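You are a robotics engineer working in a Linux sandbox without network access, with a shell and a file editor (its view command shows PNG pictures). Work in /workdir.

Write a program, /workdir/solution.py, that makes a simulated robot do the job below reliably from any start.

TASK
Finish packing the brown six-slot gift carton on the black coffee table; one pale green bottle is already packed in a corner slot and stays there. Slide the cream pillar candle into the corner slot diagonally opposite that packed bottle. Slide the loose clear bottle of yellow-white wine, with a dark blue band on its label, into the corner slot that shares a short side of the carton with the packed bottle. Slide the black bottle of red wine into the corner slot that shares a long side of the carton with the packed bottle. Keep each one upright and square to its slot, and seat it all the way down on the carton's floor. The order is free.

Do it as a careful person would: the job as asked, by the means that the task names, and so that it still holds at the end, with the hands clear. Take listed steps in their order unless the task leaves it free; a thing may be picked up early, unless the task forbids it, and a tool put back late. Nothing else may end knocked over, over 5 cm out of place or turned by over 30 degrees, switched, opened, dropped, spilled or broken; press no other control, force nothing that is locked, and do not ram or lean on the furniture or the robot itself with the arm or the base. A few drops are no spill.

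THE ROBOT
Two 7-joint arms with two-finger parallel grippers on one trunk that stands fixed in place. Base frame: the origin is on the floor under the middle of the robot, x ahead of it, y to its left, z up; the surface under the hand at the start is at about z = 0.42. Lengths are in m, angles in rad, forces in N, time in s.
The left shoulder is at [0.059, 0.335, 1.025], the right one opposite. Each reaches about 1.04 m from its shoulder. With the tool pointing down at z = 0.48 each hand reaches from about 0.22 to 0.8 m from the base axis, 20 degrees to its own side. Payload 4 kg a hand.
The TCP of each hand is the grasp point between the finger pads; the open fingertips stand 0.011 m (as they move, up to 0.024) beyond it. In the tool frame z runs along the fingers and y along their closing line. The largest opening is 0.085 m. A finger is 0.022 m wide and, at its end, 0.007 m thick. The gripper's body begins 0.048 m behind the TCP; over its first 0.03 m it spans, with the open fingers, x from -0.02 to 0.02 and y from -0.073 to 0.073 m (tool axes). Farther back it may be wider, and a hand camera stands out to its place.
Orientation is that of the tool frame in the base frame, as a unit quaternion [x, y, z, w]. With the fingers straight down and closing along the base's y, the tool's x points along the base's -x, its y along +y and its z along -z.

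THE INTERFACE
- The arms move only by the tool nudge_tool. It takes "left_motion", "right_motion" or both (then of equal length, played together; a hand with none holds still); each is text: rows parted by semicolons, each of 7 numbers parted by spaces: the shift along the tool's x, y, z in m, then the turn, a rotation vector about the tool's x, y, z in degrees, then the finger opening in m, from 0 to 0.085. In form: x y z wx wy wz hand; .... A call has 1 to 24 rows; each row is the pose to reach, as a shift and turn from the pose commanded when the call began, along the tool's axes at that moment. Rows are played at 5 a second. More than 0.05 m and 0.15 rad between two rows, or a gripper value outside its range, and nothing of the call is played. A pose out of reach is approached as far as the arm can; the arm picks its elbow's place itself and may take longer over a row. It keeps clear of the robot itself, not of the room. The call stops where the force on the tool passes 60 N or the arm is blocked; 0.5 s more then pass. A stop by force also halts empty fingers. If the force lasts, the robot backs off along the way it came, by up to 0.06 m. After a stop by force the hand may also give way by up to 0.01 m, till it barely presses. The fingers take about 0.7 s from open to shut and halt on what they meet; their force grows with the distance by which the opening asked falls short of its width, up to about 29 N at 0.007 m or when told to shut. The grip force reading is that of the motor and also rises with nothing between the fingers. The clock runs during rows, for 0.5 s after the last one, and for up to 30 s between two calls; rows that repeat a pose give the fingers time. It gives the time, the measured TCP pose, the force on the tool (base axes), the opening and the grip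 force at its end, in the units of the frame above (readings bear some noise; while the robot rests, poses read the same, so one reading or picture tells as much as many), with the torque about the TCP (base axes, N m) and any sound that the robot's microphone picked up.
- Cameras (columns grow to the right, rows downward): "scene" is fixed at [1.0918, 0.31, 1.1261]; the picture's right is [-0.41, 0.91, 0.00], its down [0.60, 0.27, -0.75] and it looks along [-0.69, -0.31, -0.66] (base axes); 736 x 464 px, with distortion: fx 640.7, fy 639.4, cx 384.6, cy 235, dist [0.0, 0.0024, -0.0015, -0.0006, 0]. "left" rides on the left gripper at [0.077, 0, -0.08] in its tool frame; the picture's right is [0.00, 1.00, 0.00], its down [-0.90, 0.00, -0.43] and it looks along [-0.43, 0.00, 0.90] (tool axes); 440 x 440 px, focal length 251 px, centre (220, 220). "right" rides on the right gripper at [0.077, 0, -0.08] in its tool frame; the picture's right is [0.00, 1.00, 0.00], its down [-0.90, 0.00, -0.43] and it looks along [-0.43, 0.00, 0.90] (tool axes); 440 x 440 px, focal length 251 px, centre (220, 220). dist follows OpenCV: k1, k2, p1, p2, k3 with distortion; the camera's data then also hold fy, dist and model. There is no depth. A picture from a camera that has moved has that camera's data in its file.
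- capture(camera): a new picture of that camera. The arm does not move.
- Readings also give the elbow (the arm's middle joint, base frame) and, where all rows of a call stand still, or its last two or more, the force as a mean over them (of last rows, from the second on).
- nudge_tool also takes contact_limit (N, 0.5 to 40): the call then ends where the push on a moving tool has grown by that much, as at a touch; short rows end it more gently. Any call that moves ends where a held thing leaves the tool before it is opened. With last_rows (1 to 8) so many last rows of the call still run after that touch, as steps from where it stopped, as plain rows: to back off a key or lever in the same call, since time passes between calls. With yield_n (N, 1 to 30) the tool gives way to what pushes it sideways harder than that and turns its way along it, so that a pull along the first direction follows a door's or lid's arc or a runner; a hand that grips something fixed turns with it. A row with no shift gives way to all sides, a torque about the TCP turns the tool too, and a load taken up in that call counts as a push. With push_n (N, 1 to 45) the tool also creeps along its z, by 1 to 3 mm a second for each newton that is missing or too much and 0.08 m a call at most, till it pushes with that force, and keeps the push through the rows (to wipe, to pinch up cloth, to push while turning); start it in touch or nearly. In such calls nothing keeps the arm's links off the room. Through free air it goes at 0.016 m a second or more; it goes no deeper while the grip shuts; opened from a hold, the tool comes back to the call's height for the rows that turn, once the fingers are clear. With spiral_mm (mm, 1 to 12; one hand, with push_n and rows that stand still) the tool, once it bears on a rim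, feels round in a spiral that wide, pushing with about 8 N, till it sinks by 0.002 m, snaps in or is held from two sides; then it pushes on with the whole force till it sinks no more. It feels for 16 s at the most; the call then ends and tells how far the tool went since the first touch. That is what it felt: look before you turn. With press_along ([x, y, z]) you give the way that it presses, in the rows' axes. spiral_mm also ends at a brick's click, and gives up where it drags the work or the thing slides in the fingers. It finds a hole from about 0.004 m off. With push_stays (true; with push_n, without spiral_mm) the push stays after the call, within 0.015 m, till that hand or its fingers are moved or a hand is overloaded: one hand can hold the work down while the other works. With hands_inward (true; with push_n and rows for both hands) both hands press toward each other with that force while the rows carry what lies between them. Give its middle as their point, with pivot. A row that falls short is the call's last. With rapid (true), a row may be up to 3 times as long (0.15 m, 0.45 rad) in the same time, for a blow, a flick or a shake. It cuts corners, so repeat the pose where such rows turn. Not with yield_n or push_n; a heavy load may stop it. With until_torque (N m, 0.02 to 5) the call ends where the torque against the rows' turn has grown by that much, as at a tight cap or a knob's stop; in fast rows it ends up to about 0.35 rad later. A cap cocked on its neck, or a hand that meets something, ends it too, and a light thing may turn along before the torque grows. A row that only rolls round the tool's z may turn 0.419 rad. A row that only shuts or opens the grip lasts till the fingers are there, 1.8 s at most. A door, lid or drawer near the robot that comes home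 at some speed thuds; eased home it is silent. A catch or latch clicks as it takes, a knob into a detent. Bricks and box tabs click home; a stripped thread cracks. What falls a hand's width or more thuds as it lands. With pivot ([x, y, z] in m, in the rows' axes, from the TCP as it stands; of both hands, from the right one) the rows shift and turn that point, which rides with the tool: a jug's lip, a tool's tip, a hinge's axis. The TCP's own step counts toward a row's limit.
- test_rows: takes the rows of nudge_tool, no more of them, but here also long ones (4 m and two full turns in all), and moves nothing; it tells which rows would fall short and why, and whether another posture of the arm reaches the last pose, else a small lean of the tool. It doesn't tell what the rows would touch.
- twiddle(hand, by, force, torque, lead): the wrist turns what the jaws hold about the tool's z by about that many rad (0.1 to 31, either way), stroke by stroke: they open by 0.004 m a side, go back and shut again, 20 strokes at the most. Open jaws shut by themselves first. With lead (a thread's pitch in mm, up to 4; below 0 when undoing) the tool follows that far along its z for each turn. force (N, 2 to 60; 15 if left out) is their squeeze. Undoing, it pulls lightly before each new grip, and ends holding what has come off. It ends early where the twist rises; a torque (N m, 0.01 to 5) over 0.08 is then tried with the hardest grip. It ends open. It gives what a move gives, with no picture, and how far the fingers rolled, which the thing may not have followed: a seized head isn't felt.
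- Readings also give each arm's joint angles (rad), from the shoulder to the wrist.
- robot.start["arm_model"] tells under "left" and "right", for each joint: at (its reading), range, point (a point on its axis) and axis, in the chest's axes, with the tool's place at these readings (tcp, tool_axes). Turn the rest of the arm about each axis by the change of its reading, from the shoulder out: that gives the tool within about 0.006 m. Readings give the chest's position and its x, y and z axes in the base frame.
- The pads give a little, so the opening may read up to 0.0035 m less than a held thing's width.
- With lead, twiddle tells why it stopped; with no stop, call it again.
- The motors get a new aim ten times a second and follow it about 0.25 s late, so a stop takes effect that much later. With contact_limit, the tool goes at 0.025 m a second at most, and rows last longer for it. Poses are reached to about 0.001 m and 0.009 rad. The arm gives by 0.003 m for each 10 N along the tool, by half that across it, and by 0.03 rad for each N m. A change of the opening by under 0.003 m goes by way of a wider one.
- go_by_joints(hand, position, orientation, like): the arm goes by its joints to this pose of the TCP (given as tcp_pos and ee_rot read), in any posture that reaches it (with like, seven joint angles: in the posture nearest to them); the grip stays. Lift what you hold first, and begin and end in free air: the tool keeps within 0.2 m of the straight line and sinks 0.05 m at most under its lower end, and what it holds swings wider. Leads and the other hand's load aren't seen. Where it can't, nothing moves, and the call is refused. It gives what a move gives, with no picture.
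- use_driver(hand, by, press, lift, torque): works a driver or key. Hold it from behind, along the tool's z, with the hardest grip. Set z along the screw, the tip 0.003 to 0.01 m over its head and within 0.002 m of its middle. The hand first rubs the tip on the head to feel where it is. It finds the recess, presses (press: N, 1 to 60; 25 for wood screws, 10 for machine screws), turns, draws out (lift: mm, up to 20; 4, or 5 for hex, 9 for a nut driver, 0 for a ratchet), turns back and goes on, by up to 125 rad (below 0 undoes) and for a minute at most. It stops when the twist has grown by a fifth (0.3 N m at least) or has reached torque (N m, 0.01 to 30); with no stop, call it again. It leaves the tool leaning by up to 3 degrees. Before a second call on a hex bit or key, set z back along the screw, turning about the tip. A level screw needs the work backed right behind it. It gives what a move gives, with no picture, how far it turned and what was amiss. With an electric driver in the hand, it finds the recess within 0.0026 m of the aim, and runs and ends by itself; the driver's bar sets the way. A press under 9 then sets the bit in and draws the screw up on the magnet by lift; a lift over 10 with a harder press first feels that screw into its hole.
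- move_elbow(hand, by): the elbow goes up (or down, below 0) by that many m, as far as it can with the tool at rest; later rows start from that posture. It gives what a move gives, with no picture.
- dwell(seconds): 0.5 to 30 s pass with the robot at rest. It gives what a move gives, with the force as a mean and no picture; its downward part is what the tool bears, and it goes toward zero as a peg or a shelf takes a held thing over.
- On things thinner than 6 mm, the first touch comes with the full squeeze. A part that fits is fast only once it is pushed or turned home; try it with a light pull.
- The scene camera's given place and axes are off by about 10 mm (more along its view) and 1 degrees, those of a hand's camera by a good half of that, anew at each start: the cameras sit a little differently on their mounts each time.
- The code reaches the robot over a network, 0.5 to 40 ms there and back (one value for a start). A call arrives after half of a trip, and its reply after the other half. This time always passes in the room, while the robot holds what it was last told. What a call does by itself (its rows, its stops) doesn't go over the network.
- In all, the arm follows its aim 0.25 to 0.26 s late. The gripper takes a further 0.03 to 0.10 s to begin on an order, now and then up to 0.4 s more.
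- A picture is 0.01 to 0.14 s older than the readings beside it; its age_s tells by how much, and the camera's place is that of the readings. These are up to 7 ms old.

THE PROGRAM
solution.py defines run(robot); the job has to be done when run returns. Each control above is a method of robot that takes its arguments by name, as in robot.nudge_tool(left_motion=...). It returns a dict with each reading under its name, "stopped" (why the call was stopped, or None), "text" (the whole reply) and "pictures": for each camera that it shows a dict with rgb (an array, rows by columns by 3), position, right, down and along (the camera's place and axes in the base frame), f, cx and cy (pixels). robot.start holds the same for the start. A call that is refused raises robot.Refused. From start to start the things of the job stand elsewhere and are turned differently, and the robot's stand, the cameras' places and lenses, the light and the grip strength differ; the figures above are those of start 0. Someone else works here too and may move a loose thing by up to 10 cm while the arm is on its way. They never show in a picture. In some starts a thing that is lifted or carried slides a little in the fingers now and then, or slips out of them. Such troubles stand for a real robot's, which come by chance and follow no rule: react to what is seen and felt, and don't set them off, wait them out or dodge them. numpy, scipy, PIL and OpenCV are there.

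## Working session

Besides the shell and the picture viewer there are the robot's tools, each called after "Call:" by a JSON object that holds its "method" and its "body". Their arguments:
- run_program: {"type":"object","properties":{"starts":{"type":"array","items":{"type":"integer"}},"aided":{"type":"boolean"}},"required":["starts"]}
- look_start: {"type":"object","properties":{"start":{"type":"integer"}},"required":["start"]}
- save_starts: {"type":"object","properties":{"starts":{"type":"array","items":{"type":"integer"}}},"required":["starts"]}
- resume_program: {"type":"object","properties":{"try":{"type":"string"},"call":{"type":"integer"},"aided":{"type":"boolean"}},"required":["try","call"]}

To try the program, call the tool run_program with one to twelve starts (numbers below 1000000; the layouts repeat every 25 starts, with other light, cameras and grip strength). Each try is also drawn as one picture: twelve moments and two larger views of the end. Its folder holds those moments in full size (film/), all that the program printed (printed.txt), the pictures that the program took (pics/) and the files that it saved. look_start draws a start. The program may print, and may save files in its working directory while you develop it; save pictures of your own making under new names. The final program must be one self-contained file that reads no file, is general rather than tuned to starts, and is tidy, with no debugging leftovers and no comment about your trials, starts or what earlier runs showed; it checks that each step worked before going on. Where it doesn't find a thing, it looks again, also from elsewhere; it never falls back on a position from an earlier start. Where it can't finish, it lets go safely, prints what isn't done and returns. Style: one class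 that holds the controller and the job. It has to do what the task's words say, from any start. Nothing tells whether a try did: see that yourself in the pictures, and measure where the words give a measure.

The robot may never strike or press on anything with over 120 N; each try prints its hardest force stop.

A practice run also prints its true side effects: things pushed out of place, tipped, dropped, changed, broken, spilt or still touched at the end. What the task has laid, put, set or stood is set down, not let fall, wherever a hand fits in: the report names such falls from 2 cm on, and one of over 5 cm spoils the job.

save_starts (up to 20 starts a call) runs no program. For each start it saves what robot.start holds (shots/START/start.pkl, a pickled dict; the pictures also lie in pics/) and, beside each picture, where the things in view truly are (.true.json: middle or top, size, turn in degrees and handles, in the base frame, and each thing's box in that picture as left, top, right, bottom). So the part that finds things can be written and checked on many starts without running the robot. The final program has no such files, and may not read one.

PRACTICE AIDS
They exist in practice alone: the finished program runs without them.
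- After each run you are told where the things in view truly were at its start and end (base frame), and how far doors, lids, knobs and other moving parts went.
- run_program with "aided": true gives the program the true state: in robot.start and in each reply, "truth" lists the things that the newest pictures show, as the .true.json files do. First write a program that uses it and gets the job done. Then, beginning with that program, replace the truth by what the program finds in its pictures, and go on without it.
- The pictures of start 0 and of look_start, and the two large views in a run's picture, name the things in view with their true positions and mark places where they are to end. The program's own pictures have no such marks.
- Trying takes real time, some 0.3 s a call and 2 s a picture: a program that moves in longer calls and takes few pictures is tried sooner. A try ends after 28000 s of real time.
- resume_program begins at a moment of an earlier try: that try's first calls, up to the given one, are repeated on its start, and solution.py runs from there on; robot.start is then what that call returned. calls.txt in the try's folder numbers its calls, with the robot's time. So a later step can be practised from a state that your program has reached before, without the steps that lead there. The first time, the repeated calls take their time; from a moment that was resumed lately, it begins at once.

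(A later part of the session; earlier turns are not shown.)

```bash
cd /workdir && ls -la . dev runs | head -80 && cat dev/p0_head.py dev/p1_vision.py
```

```text
.:
total 68
drwxr-xr-x  8 agent agent  4096 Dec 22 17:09 .
drwxr-xr-x 22 root  root   4096 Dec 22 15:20 ..
drwxr-xr-x  2 agent agent  4096 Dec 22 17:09 dev
drwxr-xr-x  2 agent agent  4096 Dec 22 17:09 dev_aided
drwxr-xr-x  2 agent agent  4096 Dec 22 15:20 pics
drwxr-xr-x 25 agent agent  4096 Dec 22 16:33 runs
drwxr-xr-x 16 agent agent  4096 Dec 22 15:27 shots
-rw-r--r--  1 agent agent 33632 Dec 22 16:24 solution.py
drwxr-xr-x  3 agent agent  4096 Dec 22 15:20 start0

dev:
total 116
drwxr-xr-x 2 agent agent  4096 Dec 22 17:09 .
drwxr-xr-x 8 agent agent  4096 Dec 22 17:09 ..
-rw-r--r-- 1 agent agent  2676 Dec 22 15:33 base0.py
-rw-r--r-- 1 agent agent  1120 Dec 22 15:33 exp1.py
-rw-r--r-- 1 agent agent 11981 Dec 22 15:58 exp2.py
-rw-r--r-- 1 agent agent   726 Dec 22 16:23 logs.py
-rw-r--r-- 1 agent agent  2024 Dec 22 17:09 off.py
-rw-r--r-- 1 agent agent  5676 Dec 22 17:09 p0_head.py
-rw-r--r-- 1 agent agent  9453 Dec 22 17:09 p1_vision.py
-rw-r--r-- 1 agent agent  8199 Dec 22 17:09 p2_control.py
-rw-r--r-- 1 agent agent  2389 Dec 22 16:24 p3_aided.py
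-rw-r--r-- 1 agent agent  6640 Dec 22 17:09 p3_see.py
-rw-r--r-- 1 agent agent  5833 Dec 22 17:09 p4_plan.py
-rw-r--r-- 1 agent agent 10786 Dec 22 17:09 p5_job.py
-rw-r--r-- 1 agent agent  3684 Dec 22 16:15 p9_debug.py
-rw-r--r-- 1 agent agent   865 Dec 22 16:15 plantest.py
-rw-r--r-- 1 agent agent   836 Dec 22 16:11 sheet.py
-rw-r--r-- 1 agent agent   642 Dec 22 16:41 slides.py

runs:
total 100
drwxr-xr-x 25 agent agent 4096 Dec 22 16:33 .
drwxr-xr-x  8 agent agent 4096 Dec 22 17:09 ..
drwxr-xr-x  3 agent agent 4096 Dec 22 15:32 002_start1
drwxr-xr-x  4 agent agent 4096 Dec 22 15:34 003_start0
drwxr-xr-x  4 agent agent 4096 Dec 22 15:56 004_start0
drwxr-xr-x  4 agent agent 4096 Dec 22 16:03 005_start0
drwxr-xr-x  4 agent agent 4096 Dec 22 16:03 005_start1
drwxr-xr-x  4 agent agent 4096 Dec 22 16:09 006_start1
drwxr-xr-x  4 agent agent 4096 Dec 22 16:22 007_start11
drwxr-xr-x  4 agent agent 4096 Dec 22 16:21 007_start13
drwxr-xr-x  4 agent agent 4096 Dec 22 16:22 007_start4
drwxr-xr-x  4 agent agent 4096 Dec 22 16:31 008_start0
drwxr-xr-x  4 agent agent 4096 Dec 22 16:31 008_start1
drwxr-xr-x  4 agent agent 4096 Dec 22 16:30 008_start3
drwxr-xr-x  4 agent agent 4096 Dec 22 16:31 008_start5
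drwxr-xr-x  4 agent agent 4096 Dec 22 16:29 008_start6
drwxr-xr-x  4 agent agent 4096 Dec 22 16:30 008_start7
drwxr-xr-x  4 agent agent 4096 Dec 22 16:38 009_start10
drwxr-xr-x  4 agent agent 4096 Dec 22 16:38 009_start12
drwxr-xr-x  4 agent agent 4096 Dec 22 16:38 009_start14
drwxr-xr-x  4 agent agent 4096 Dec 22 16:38 009_start25
drwxr-xr-x  4 agent agent 4096 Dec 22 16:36 009_start26
drwxr-xr-x  4 agent agent 4096 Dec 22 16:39 009_start36
drwxr-xr-x  4 agent agent 4096 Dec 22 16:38 009_start8
drwxr-xr-x  4 agent agent 4096 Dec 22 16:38 009_start9
"""Pack a pillar candle and two wine bottles into the free corner slots of a six-slot carton.

A hand's state is (x, y, z, heading, tilt): the place of the TCP, the compass direction of the
tool's x axis, and how far the fingers lean that way from straight down. The closing line stays
level, so an upright thing stays upright while only the heading changes.
"""
from collections import Counter
from itertools import permutations

import cv2
import numpy as np
from scipy import ndimage
from scipy.optimize import least_squares
from scipy.spatial.transform import Rotation

# The things: outline as (height, radius) pairs, mass, and how far under the top the TCP grips.
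OUTLINE = {
    "candle": np.array([[0, 0.038], [0.17, 0.038]]),
    "white": np.array([[0, 0.0375], [0.19, 0.0375], [0.21, 0.03], [0.23, 0.016], [0.297, 0.015]]),
    "red": np.array([[0, 0.04], [0.13, 0.04], [0.18, 0.03], [0.23, 0.016], [0.292, 0.015]]),
}
OUTLINE["packed"] = OUTLINE["white"]
MASS = {"candle": 0.7, "white": 1.25, "red": 1.3}
GRIP_DEPTH = {"candle": 0.023, "white": 0.03, "red": 0.03}
TITLE = {"candle": "pillar candle", "white": "white wine bottle", "red": "red wine bottle"}

# The carton, in its own frame: first axis along the long side.
TABLE_Z = 0.42
FLOOR_Z, DIVIDER_Z, RIM_Z = TABLE_Z + 0.004, TABLE_Z + 0.14, TABLE_Z + 0.16
CARTON_HALF = np.array([0.147, 0.099])
PITCH, CARD = 0.096, 0.003  # from slot to slot, and the thickness of walls and dividers
# Each thing's corner, as a mirror image of the packed bottle's corner.
MIRROR = {"packed": (1, 1), "candle": (-1, -1), "white": (1, -1), "red": (-1, 1)}

# The robot.
SIDE = {"left": 1, "right": -1}
UPPER_ARM, FOREARM, HAND = 0.42, 0.314, 0.31
OPEN = 0.085
SAFE_MOMENT = 3.48          # kg m about the shoulder that the arm lifts without sagging
ELBOW_OUT_MOMENT = 4.0      # the same if the elbow may be swung out first
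TRAVEL_Z = TABLE_Z + 0.5    # the empty hand passes over everything at this height
LIFT = 0.335                # a thing lifted this far passes over everything
FAST, CARRY, SLOW, CREEP = 0.22, 0.16, 0.025, 0.01      # m/s
TILTS = np.radians(np.arange(-10, 61, 10))
SWINGS = np.radians(np.arange(-120, 121, 10))
# Balls (x, y, z, radius) in the tool frame that cover the open hand, its camera and the wrist.
HAND_BALLS = np.array(
    [(0, side * y, z, r) for side in (-1, 1) for y, z, r in (
        (0.047, 0.002, 0.011), (0.047, -0.01, 0.011), (0.047, -0.022, 0.011),
        (0.053, -0.036, 0.016), (0.055, -0.055, 0.02), (0.055, -0.075, 0.02), (0.04, -0.1, 0.026))]
    + [(0, 0, -0.095, 0.04), (0, 0, -0.125, 0.042), (0.07, 0, -0.09, 0.03),
       (0.055, 0.02, -0.165, 0.025), (0.055, -0.02, -0.165, 0.025)]
    + [(0, 0, z, 0.048) for z in (-0.16, -0.2, -0.24, -0.28, -0.32)])

# Where things are looked for (middle and half size), and from where (x, y outward, tilt).
WORK_AREA = np.array([0.6, 0.0]), np.array([0.42, 0.54])
LOOKOUTS = (0.48, 0.17, 0.0), (0.7, 0.2, 0.38), (0.6, 0.01, 0.38), (0.4, -0.03, 0.1)
LOOKOUT_Z = TABLE_Z + 0.68
DARK_GLASS = 42             # the black bottle is darker than this, the clear one brighter
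SPOKES = np.array([(np.cos(angle), np.sin(angle), 0) for angle in np.arange(20) * np.pi / 10])


# ---------------------------------------------------------------- geometry

def wrap(angle):
    return (angle + np.pi) % (2 * np.pi) - np.pi


def norm(vectors):
    return np.linalg.norm(vectors, axis=-1)


def ramp(value, low, high):
    return np.clip((value - low) / (high - low), 0, 1)


def turned(xy, angle):
    c, s = np.cos(angle), np.sin(angle)
    return np.asarray(xy) @ np.array([[c, s], [-s, c]])


def at_height(xy, z):
    xy = np.asarray(xy)
    return np.concatenate([xy, np.broadcast_to(z, xy.shape[:-1])[..., None]], axis=-1)


def height(name):
    return OUTLINE[name][-1, 0]


def grid_around(xy, half, step):
    x, y = (np.arange(-size, size + step / 2, step) for size in np.broadcast_to(half, 2))
    return np.stack(np.meshgrid(x, y, indexing="ij"), axis=-1) + xy


def tool_axes(heading, tilt):
    """Rotation matrices whose columns are the tool's axes."""
    heading, tilt = np.broadcast_arrays(heading, tilt)
    c, s = np.cos(heading), np.sin(heading)
    x = np.stack([np.cos(tilt) * c, np.cos(tilt) * s, np.sin(tilt)], axis=-1)
    z = np.stack([np.sin(tilt) * c, np.sin(tilt) * s, -np.cos(tilt)], axis=-1)
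    return np.stack([x, np.cross(z, x), z], axis=-1)


def shoulder_moment(elbow, wrist, tcp, load):
    """Moment of arm and load (kg m) on the lifting joint; places count from the shoulder."""
    way = elbow[..., :2] / norm(elbow[..., :2])[..., None]
    return ((1.98 * elbow + 2.0 * wrist + (1.134 + load) * tcp)[..., :2] * way).sum(axis=-1)


def raised_elbow(wrist):
    """Highest place of the elbow for this place of the wrist, both counted from the shoulder."""
    reach, flat = np.minimum(norm(wrist), UPPER_ARM + FOREARM), norm(wrist[..., :2])
    cosine = (reach ** 2 + UPPER_ARM ** 2 - FOREARM ** 2) / (2 * reach * UPPER_ARM)
    rise = np.arctan2(wrist[..., 2], flat) + np.arccos(np.clip(cosine, -1, 1))
    return UPPER_ARM * at_height(wrist[..., :2] * (np.cos(rise) / flat)[..., None], np.sin(rise))


def distance_to_thing(points, name, xy):
    levels = np.linspace(0, height(name), 16)
    radii = np.interp(levels, *OUTLINE[name].T)
    outside = np.maximum(norm(points[..., :2] - xy)[..., None] - radii, 0)
    return np.hypot(outside, points[..., 2:] - FLOOR_Z - levels).min(axis=-1)


def distance_to_carton(points, carton):
    outside = np.abs(turned(points[..., :2] - carton[:2], -carton[2])) - CARTON_HALF
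    return np.hypot(norm(np.maximum(outside, 0)), np.maximum(points[..., 2] - RIM_Z, 0))



# ---------------------------------------------------------------- pictures
# A view is a hand camera's picture. Its "mount" tells how that camera sits off its given place,
# as a shift and a turn in its own axes; all views of one camera share that array.

def camera_frame(view, mount):
    axes = np.array([view["right"], view["down"], view["along"]])
    return view["position"] + mount[:3] @ axes, Rotation.from_rotvec(mount[3:]).as_matrix() @ axes


def project(view, points):
    """Places in the picture, counted from its centre in focal lengths."""
    place, axes = camera_frame(view, view["mount"])
    rays = (points - place) @ axes.T
    return rays[..., :2] / np.maximum(rays[..., 2:], 1e-3)


def colours(view, points):
    pixels = np.float32(view["f"] * project(view, points) + [view["cx"], view["cy"]])
    found = cv2.remap(np.float32(view["rgb"]), pixels.reshape(len(points), -1, 2), None,
                      cv2.INTER_LINEAR, borderMode=cv2.BORDER_REPLICATE)
    return found.reshape(points.shape)


def in_sight(view, points, feet=None):
    """Which points the picture shows, clear of the fingers and of things with their feet there."""
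    column, row = np.moveaxis(project(view, points), -1, 0)
    width = np.where(row < 0.14, 0.83, 0 if view["holding"] else 0.32)
    clear = (np.abs(column) < width) & (row > -0.83) & (row < 0.62)
    place = camera_frame(view, view["mount"])[0]
    for name, foot in (feet or {}).items():
        levels = np.linspace(0, height(name), 30)
        share = (foot[2] + levels - place[2]) / (points[..., 2:] - place[2])
        passing = place[:2] + share[..., None] * (points[..., None, :2] - place[:2])
        inside = norm(passing - foot[:2]) < np.interp(levels, *OUTLINE[name].T) + 0.005
        clear &= ~(inside & (share < 1)).any(axis=-1)
    return clear


def carton_edges(carton):
    """Middles, normals and the normals' axis numbers of short pieces of the card's top edges."""
    pieces = []
    for axis, dividers in enumerate(([-PITCH / 2, PITCH / 2], [0])):
        wall, length = CARTON_HALF[axis] - CARD / 2, PITCH * (2 + axis)
        lines = [(-wall, RIM_Z), (wall, RIM_Z)] + [(across, DIVIDER_Z) for across in dividers]
        pieces += [(*np.roll([across, along], axis), z, axis) for across, z in lines
                   for along in np.arange(PITCH / 8, length, PITCH / 4) - length / 2]
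    pieces = np.array(pieces)
    axis = pieces[:, 3].astype(int)
    return (at_height(carton[:2] + turned(pieces[:, :2], carton[2]), pieces[:, 2]),
            at_height(turned(np.eye(2)[axis], carton[2]), 0), axis)


def search_carton(views):
    """Rough pose of the grid of thin bright lines that walls and dividers make from above."""
    step = 0.003
    grid = grid_around(*WORK_AREA, step)
    lines = {}
    for z in (RIM_Z, DIVIDER_Z):
        total, count = np.zeros((2, *grid.shape[:2]), np.float32)
        for view in views:
            red = np.log(colours(view, at_height(grid, z))[..., 0] + 30)
            ridge = np.minimum(red - ndimage.grey_opening(red, size=5), 0.3)
            seen = in_sight(view, at_height(grid, z))
            total += seen * (ndimage.gaussian_filter(ridge, 1) - ndimage.gaussian_filter(ridge, 5))
            count += seen
        lines[z] = total / np.maximum(count, 2)
    best = (-np.inf, None)
    for turn in np.radians(np.arange(0, 180, 2)):
        middles = carton_edges(np.array([0, 0, turn]))[0]
        score = np.zeros(grid.shape[:2])
        for z, picture in lines.items():
            pattern = np.zeros((121, 121), np.float32)
            pattern[tuple(np.rint(middles[middles[:, 2] == z, :2] / step + 60).astype(int).T)] = 1
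            score += cv2.filter2D(picture, -1, pattern, borderType=cv2.BORDER_CONSTANT)
        if score.max() > best[0]:
            best = (score.max(), np.array([*grid.reshape(-1, 2)[score.argmax()], turn]))
    return best[1]


def sight_edges(view, carton, feet):
    """Which pieces of the carton's edges the view shows, and the rays to them in its own axes."""
    middles, normals, axis = carton_edges(carton)
    step = 0.00025
    offsets = np.arange(-0.036, 0.036, step)
    across = middles[:, None] + offsets[:, None] * normals[:, None]
    along = np.cross(normals, [0, 0, 1])[:, None, None] * np.linspace(-0.008, 0.008, 7)[:, None]
    profiles = colours(view, across[:, :, None] + along)[..., 0].mean(axis=2)
    slopes = ndimage.gaussian_filter1d(profiles, 0.0008 / step, order=1)
    # The card's edge is brighter than what lies on either side of it.
    half = round(CARD / 2 / step)
    sides = np.maximum([np.roll(slopes, half, axis=1), -np.roll(slopes, -half, axis=1)], 0)
    strength = np.sqrt(sides + 0.2).sum(axis=0)
    seen = in_sight(view, middles, feet)
    for parallel in (axis == 0, axis == 1):
        votes = ndimage.gaussian_filter1d(strength[parallel & seen].sum(axis=0), 0.001 / step)
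        strength[parallel] *= np.abs(offsets - offsets[votes.argmax()]) < 0.006
    found = across[np.arange(len(across)), strength.argmax(axis=1)]
    place, axes = camera_frame(view, view["mount"])
    return seen, (found[seen] - place) @ axes.T


def fit_carton(views, carton, feet=None, mounts=None):
    """The carton's exact pose and the share of its edges that bear it out.

    Given the cameras' mounts by hand, it fits and updates those as well.
    """
    mounts = mounts or {}

    def misses(values):
        middles, normals, _ = carton_edges(values[:3])
        tried = dict(zip(mounts, values[3:].reshape(-1, 6)))
        parts = [mount / np.repeat([0.01, 0.02], 3) for mount in tried.values()]
        for view, (seen, rays) in zip(views, sightings):
            place, axes = camera_frame(view, tried.get(view["hand"], view["mount"]))
            rays = rays @ axes
            hits = place + rays * (middles[seen, 2:] - place[2]) / rays[:, 2:]
            parts.append(((hits - middles[seen]) * normals[seen]).sum(axis=1) / 0.0007)
        return np.concatenate(parts)

    values = np.concatenate([carton, *mounts.values()])
    for loss in ("soft_l1", "soft_l1", "cauchy"):
        sightings = [sight_edges(view, values[:3], feet) for view in views]
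        if sum(seen.sum() for seen, _ in sightings) < 12:
            return carton, 0.0
        values = least_squares(misses, values, loss=loss, x_scale=0.01).x
        for mount, fitted in zip(mounts.values(), values[3:].reshape(-1, 6)):
            mount[:] = fitted
    return values[:3], np.mean(np.abs(misses(values)) < 2)


def likeness(view, name, tops):
    """How much the picture looks like the thing's top at each of these places, from 0 to 1."""
    def ring(*radii):
        return sum(colours(view, tops[:, None] + radius * SPOKES) for radius in radii) / len(radii)

    if name == "candle":    # a pale disc; on the camera's side it merges with the wall below it
        inner, outer = ring(0.033, 0.0355)[..., 2], ring(0.0385, 0.041)[..., 2]
        outline = (tops - view["position"]) @ SPOKES.T > -OUTLINE[name][0, 1]
        contrast = np.tanh(3 * (inner - outer) / (inner + outer + 10))
        contrast = np.maximum(contrast, -0.6 * contrast)
        red, green, blue = ring(0.02).mean(axis=1).T
        return ((contrast * outline).sum(axis=1) / outline.sum(axis=1)
                * ramp(green, 30, 80) * ramp(blue / (red + 1), 0.42, 0.55))
    # A bottle's top is a gold spot on a dark capsule.
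    spot = ring(0.006, 0.009)
    inner, outer = (np.maximum(rgb @ [1, 1, -1.6], 0) for rgb in (spot, ring(0.011, 0.013)))
    contrast = np.tanh(2.5 * (inner - outer) / (inner + outer + 20))
    red, green, blue = np.median(spot, axis=1).T
    return (np.maximum(contrast.mean(axis=1) - 0.5 * contrast.std(axis=1), 0)
            * ramp((green - blue) / (red + 10), 0.15, 0.3))


def find_tops(views, name, xy, half, least):
    """The places around xy, best first, where the views agree that such a thing stands."""
    grid = grid_around(xy, half, 0.003).reshape(-1, 2)
    tops = at_height(grid, TABLE_Z + height(name))
    total, count = np.zeros((2, len(grid)))
    for view in views:
        seen = np.flatnonzero(in_sight(view, tops))
        count[seen] += 1
        for first in range(0, len(seen), 8000):
            part = seen[first:first + 8000]
            total[part] += likeness(view, name, tops[part])
    scores = total / np.maximum(count, min(len(views), 2))
    places = []
    while scores.max() > least:
        places.append(grid[scores.argmax()])
        scores[norm(grid - places[-1]) < 0.06] = 0
    return places


def best_top(view, name, tops):
    """Likeness and place of the best match among closely spaced places for the thing's top."""
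    tops = tops.reshape(-1, 3)
    scores = likeness(view, name, tops)
    near = norm(tops - tops[scores.argmax()]) < 0.008
    weights = near * np.maximum(scores - 0.8 * scores.max(), 1e-9)
    return scores.max(), weights @ tops / weights.sum()


def glass_shade(views, xy):
    """How bright the shoulder of the bottle at xy is."""
    shades = []
    for view in views:
        if in_sight(view, at_height(xy, TABLE_Z + height("red"))):
            toward = view["position"][:2] - xy
            facing = SPOKES[SPOKES[:, :2] @ toward >= 0.6 * norm(toward)]
            levels = at_height(np.tile(xy, (4, 1)), TABLE_Z + np.linspace(0.15, 0.18, 4))
            shades.append(np.median(colours(view, levels[:, None] + 0.03 * facing)[..., 0]))
    return np.median(shades) if shades else DARK_GLASS
```

```bash
cd /workdir && cat dev/p2_control.py dev/p3_see.py
```

```text
class Packer:
    """The controller and the job. A step that cannot go on raises RuntimeError."""

    def __init__(self, robot):
        self.robot = robot
        self.reading = robot.start
        self.shoulder, self.aim, self.heading, self.eye = {}, {}, {}, {}
        for hand in SIDE:
            model = robot.start["arm_model"][hand]
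            place, axes = self.aim[hand] = self.pose(hand)
            self.shoulder[hand] = np.add(robot.start["chest position"], model["point"][1])
            self.eye[hand] = (robot.start["pictures"][hand]["position"] - place) @ axes
            # The heading is counted without wrapping, so that it mirrors the last joint's range.
            self.heading[hand] = (self.azimuth(hand, place)
                                  + np.sign(model["axis"][6][2]) * model["at"][6])
        self.opening = dict.fromkeys(SIDE, OPEN)
        self.held = dict.fromkeys(SIDE)
        self.mount = {hand: np.zeros(6) for hand in SIDE}
        self.carton = None          # x, y, direction of the long side
        self.corner = None          # signs of the packed bottle's corner in the carton's frame
        self.loose = {}             # where the things that still stand on the table are
        self.done = set()           # the things that were seen standing in their slots
        self.table = []             # points known to lie on the table top
        self.doubted = []           # places that have already caused a new look over the table
        self.failures = Counter()   # by (thing, hand, tilt)

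    # ------------------------------------------------------------ motion

    def pose(self, hand):
        return (np.array(self.reading[f"{hand}_tcp_pos"]),
                Rotation.from_quat(self.reading[f"{hand}_ee_rot"]).as_matrix())

    def state(self, hand):
        place, axes = self.pose(hand)
        heading = np.arctan2(axes[0, 1], -axes[1, 1])
        heading = self.heading[hand] + wrap(heading - self.heading[hand])
        return np.array([*place, heading, np.arctan2(axes[2, 0], -axes[2, 2])])

    def azimuth(self, hand, xy):
        return np.arctan2(xy[1] - self.shoulder[hand][1], xy[0] - self.shoulder[hand][0])

    def within_reach(self, hand, xy, reach):
        way = np.asarray(xy) - self.shoulder[hand][:2]
        return self.shoulder[hand][:2] + way * min(1, reach / norm(way))

    def rows(self, hand, states):
        place, axes = self.aim[hand]
        rows = []
        for state in states:
            turn = Rotation.from_matrix(axes.T @ tool_axes(*state[3:])).as_rotvec(degrees=True)
            row = [*axes.T @ (state[:3] - place), *turn, self.opening[hand]]
            rows.append(" ".join(f"{value:.5f}" for value in row))
        return "; ".join(rows)

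    def play(self, paths, **options):
        """Play one call of states for each hand; tell why it was stopped, or None."""
        motions = {f"{hand}_motion": self.rows(hand, path) for hand, path in paths.items()}
        self.reading = self.robot.nudge_tool(**motions, **options)
        stopped = self.reading["stopped"]
        for hand, path in paths.items():
            # Rows count from the commanded pose, which is estimated from aim and reading.
            place, axes = self.pose(hand)
            shift = path[-1][:3] - place
            turn = Rotation.from_matrix(tool_axes(*path[-1][3:]) @ axes.T).as_rotvec()
            if not stopped and (norm(shift) > 0.02 or norm(turn) > 0.06):
                stopped = f"the {hand} hand fell short"
            trust = 0 if stopped else 0.6
            self.aim[hand] = (place + trust * shift,
                              Rotation.from_rotvec(trust * turn).as_matrix() @ axes)
            self.heading[hand] = path[len(path) // 2][3]
            self.heading[hand] = self.state(hand)[3]
        return stopped

    def glide(self, goals, speed, **options):
        """Move hands straight to their goal states; tell why they were stopped, or None."""
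        starts = {hand: self.state(hand) for hand in goals}
        ways = {hand: np.asarray(goals[hand], float) - starts[hand] for hand in goals}
        steps = max(max(norm(way[:3]) * 5 / speed, norm(way[3:]) / 0.125, 0.5)
                    for way in ways.values())
        easing = 1 if speed <= SLOW else 4
        calls = int(np.ceil(steps / (24 - easing)))
        count = int(np.ceil(steps / calls)) + easing - 1
        pace = np.minimum(np.minimum(np.arange(1, count + 1), np.arange(count, 0, -1)), easing)
        share = (np.cumsum(pace) / pace.sum())[:, None]
        for call in range(calls):
            paths = {hand: starts[hand] + (call + share) / calls * ways[hand] for hand in goals}
            stopped = self.play(paths, **options)
            if stopped:
                return stopped
        return None

    def move(self, goals, speed=FAST):
        stopped = self.glide(goals, speed)
        if stopped:
            raise RuntimeError(stopped)

    def feel(self, hand, goal, speed=SLOW, limit=4):
        """Move gently; tell whether the hand met something on the way."""
        return self.glide({hand: goal}, speed, contact_limit=limit) is not None

    def rise(self, hand, z, speed=FAST):
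        state = self.state(hand)
        if state[2] < z - 0.005:
            self.move({hand: [*state[:2], z, *state[3:]]}, speed)

    def set_fingers(self, hand, opening):
        self.opening[hand] = opening
        self.reading = self.robot.nudge_tool(**{f"{hand}_motion": f"0 0 0 0 0 0 {opening}"})

    def wrench(self, hand):
        """Force and torque on the resting tool."""
        self.reading = self.robot.dwell(seconds=0.5)
        return (np.array(self.reading[f"{hand}_mean force"]),
                np.array(self.reading[f"{hand}_wrist_torque"]))

    def upright_state(self, hand, xy):
        """A state at travel height near xy, with the fingers down and the wrist at ease."""
        return np.array([*self.within_reach(hand, xy, 0.6), TRAVEL_Z, self.azimuth(hand, xy), 0])

    def straighten(self, hand):
        """Bring the empty hand up, and its wrist into the posture that the plans assume."""
        self.rise(hand, TRAVEL_Z - 0.06)
        state = self.state(hand)
        goal = self.upright_state(hand, state[:2])
        stuck = state[4] > 0.4 and self.glide({hand: goal}, FAST)
        joints = self.reading[f"{hand}_joint angles"]
        if stuck or max(abs(joints[2]), abs(joints[4])) > 1.5:
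            self.reading = self.robot.go_by_joints(
                hand=hand, position=goal[:3].tolist(),
                orientation=Rotation.from_matrix(tool_axes(*goal[3:])).as_quat().tolist(),
                like=[float(-SIDE[hand] * goal[3]), 0.7, 0, 1.2, 0, 1.2, 0])
            self.aim[hand], self.heading[hand] = self.pose(hand), goal[3]

    def parking(self, hand):
        return np.array([0.42, 0.58 * SIDE[hand], TRAVEL_Z + 0.06, 0, 0])

    def park(self, hand):
        if norm(self.state(hand)[:3] - self.parking(hand)[:3]) > 0.03:
            self.straighten(hand)
            self.move({hand: self.parking(hand)})

    def make_way(self, hand):
        for other in SIDE.keys() - {hand}:
            self.park(other)

    def travel(self, hand, goal):
        """Take the empty hand over everything to a high goal, with the other one out of its way."""
        self.make_way(hand)
        way = goal - self.state(hand)
        if norm(way[:2]) > 0.12 or norm(way[3:]) > 0.4:
            self.straighten(hand)
            if goal[4] > 0.4:   # turning while leaning far would flip the wrist
                self.move({hand: self.upright_state(hand, goal[:2])})
        self.rise(hand, TRAVEL_Z - 0.06)
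        self.move({hand: goal})

    def ease_shoulder(self, hand, load):
        """Swing the elbow out until the shoulder can lift the load at this reach."""
        for _ in range(6):
            place, axes = self.pose(hand)
            elbow = np.array(self.reading[f"{hand}_elbow"])
            arm = np.array([elbow, place - HAND * axes[:, 2], place]) - self.shoulder[hand]
            if shoulder_moment(*arm, load) < SAFE_MOMENT or elbow[2] < TABLE_Z + 0.5:
                return
            self.reading = self.robot.move_elbow(hand=hand, by=-0.04)


    # ------------------------------------------------------------ seeing

    def look(self, hand):
        """A view from the hand's camera, placed by the hand's own reading once it is at rest."""
        self.reading = self.robot.dwell(seconds=0.5)
        place, axes = self.pose(hand)
        view = dict(self.robot.capture(camera=hand)["pictures"][hand], hand=hand,
                    mount=self.mount[hand], position=place + axes @ self.eye[hand],
                    holding=self.held[hand] is not None)
        if "dist" in view:
            lens, ideal = (np.array([[view["f"], 0, view["cx"]], [0, f, view["cy"]], [0, 0, 1]])
                           for f in (view["fy"], view["f"]))
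            view["rgb"] = cv2.undistort(view["rgb"], lens, np.array(view["dist"]), None, ideal)
        return view

    def tour(self, hand, states):
        """Views from these high states, or from as near to them as the arm gets."""
        self.make_way(hand)
        self.straighten(hand)
        views = []
        for state in states:
            self.glide({hand: state}, FAST)
            views.append(self.look(hand))
        return views

    def feet(self):
        """Where the foot of each thing is thought to be."""
        feet = {name: at_height(xy, TABLE_Z) for name, xy in self.loose.items()}
        feet.update({name: at_height(self.slot(name), FLOOR_Z) for name in {"packed", *self.done}})
        feet.update({held["name"]: self.held_foot(hand) for hand, held in self.held.items() if held})
        return feet

    def in_carton(self, xy):
        return distance_to_carton(at_height(xy, RIM_Z), self.carton) == 0

    def find_carton(self, views):
        """Find the carton and, the first time, calibrate both cameras on it; tell if that worked."""
        carton, mounts = search_carton(views), None
        if self.carton is None:
            mounts = self.mount
            for hand, side in SIDE.items():
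                mounts[hand][:] = 0
                xy = self.within_reach(hand, carton[:2], 0.66)
                headings = self.azimuth(hand, xy) + side * np.array([1.7, 0, -1.7])
                views = views + self.tour(hand, [[*xy, RIM_Z + 0.29, turn, 0] for turn in headings])
        else:   # the carton looks the same from both ends: keep counting from the same one
            carton[2] = self.carton[2] + wrap(2 * (carton[2] - self.carton[2])) / 2
        carton, share = fit_carton(views, carton, mounts=mounts)
        if share < 0.65:
            return False
        self.carton = carton
        self.table += list(carton[:2] + turned(CARTON_HALF * list(MIRROR.values()), carton[2]))
        return True

    def find_things(self, views):
        """Find out what stands where; tell whether everything is accounted for."""
        bottles = find_tops(views, "white", *WORK_AREA, 0.38)[:3]
        candles = find_tops(views, "candle", *WORK_AREA, 0.55)[:1]
        if self.corner is None:
            packed = [turned(xy - self.carton[:2], -self.carton[2])
                      for xy in bottles if self.in_carton(xy)]
            if len(packed) != 1 or abs(packed[0][0]) < PITCH / 2:
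                return False
            self.corner = np.sign(packed[0])
        self.done = {name for name in MASS for xy in (candles if name == "candle" else bottles)
                     if norm(xy - self.slot(name)) < 0.02}
        bottles = sorted((glass_shade(views, xy), *xy) for xy in bottles if not self.in_carton(xy))
        names = [name for name in ("red", "white") if name not in self.done]
        if len(bottles) == 1 and bottles[0][0] > DARK_GLASS:
            names.reverse()
        self.loose = {name: np.array(xy) for name, (_, *xy) in zip(names, bottles)}
        self.loose.update({"candle": xy for xy in candles if not self.in_carton(xy)})
        for xy in self.loose.values():
            self.table += list(xy + 0.04 * SPOKES[:, :2])
        return len(self.done) + len(self.loose) == len(MASS)

    def survey(self):
        """Look over the whole table and find everything anew, from other places if need be."""
        for attempt in range(3):
            views = []
            for hand in ("right", "left"):
                side = SIDE[hand]
                views += self.tour(hand, [
                    [x, side * (y + 0.08 * attempt), LOOKOUT_Z - 0.02 * attempt,
                     -0.35 * side * attempt, tilt] for x, y, tilt in LOOKOUTS])
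            found = self.find_carton(views)
            if found and self.find_things(views):
                return
        if not found or self.corner is None:
            raise RuntimeError("the carton with the packed bottle was not found")

    def pinpoint(self, view, name, xy, foot_z):
        """The exact place of the thing that should be standing near xy."""
        tops = at_height(grid_around(xy, 0.022, 0.001), foot_z + height(name))
        score, top = best_top(view, name, tops)
        if score < 0.5 or norm(top[:2] - xy) > 0.015:
            raise RuntimeError(f"the {TITLE[name]} is not seen where it should stand")
        return top[:2]

    def check_surroundings(self, view, xy):
        """Make sure that the view shows no loose thing gone from its place, and none new at xy."""
        feet = self.feet()
        known = np.array([foot[:2] for foot in feet.values() if foot[2] <= FLOOR_Z])
        odd = [place for name, least in (("white", 0.65), ("candle", 0.75))
               for place in find_tops([view], name, xy, 0.15, least)
               if norm(known - place).min() > 0.02]
        for name, place in self.loose.items():
            top = TABLE_Z + height(name)
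            rim = at_height(place, top) + OUTLINE[name][-1, 1] * SPOKES
            others = {other: foot for other, foot in feet.items() if other != name}
            tops = at_height(grid_around(place, 0.01, 0.002), top)
            if in_sight(view, rim, others).all() and best_top(view, name, tops)[0] < 0.3:
                odd.append(place)
        if any(all(norm(place - old) > 0.01 for old in self.doubted) for place in odd):
            self.doubted += odd
            raise RuntimeError("something on the table seems to have been moved")

    def follow_carton(self, view):
        """Bring the carton's pose up to date, if the view shows enough of it."""
        middles, _, axis = carton_edges(self.carton)
        if np.bincount(axis[in_sight(view, middles, self.feet())], minlength=2).min() >= 10:
            carton, share = fit_carton([view], self.carton, self.feet())
            if share < 0.65:
                raise RuntimeError("the carton is not seen where it stood")
            self.carton = carton
```

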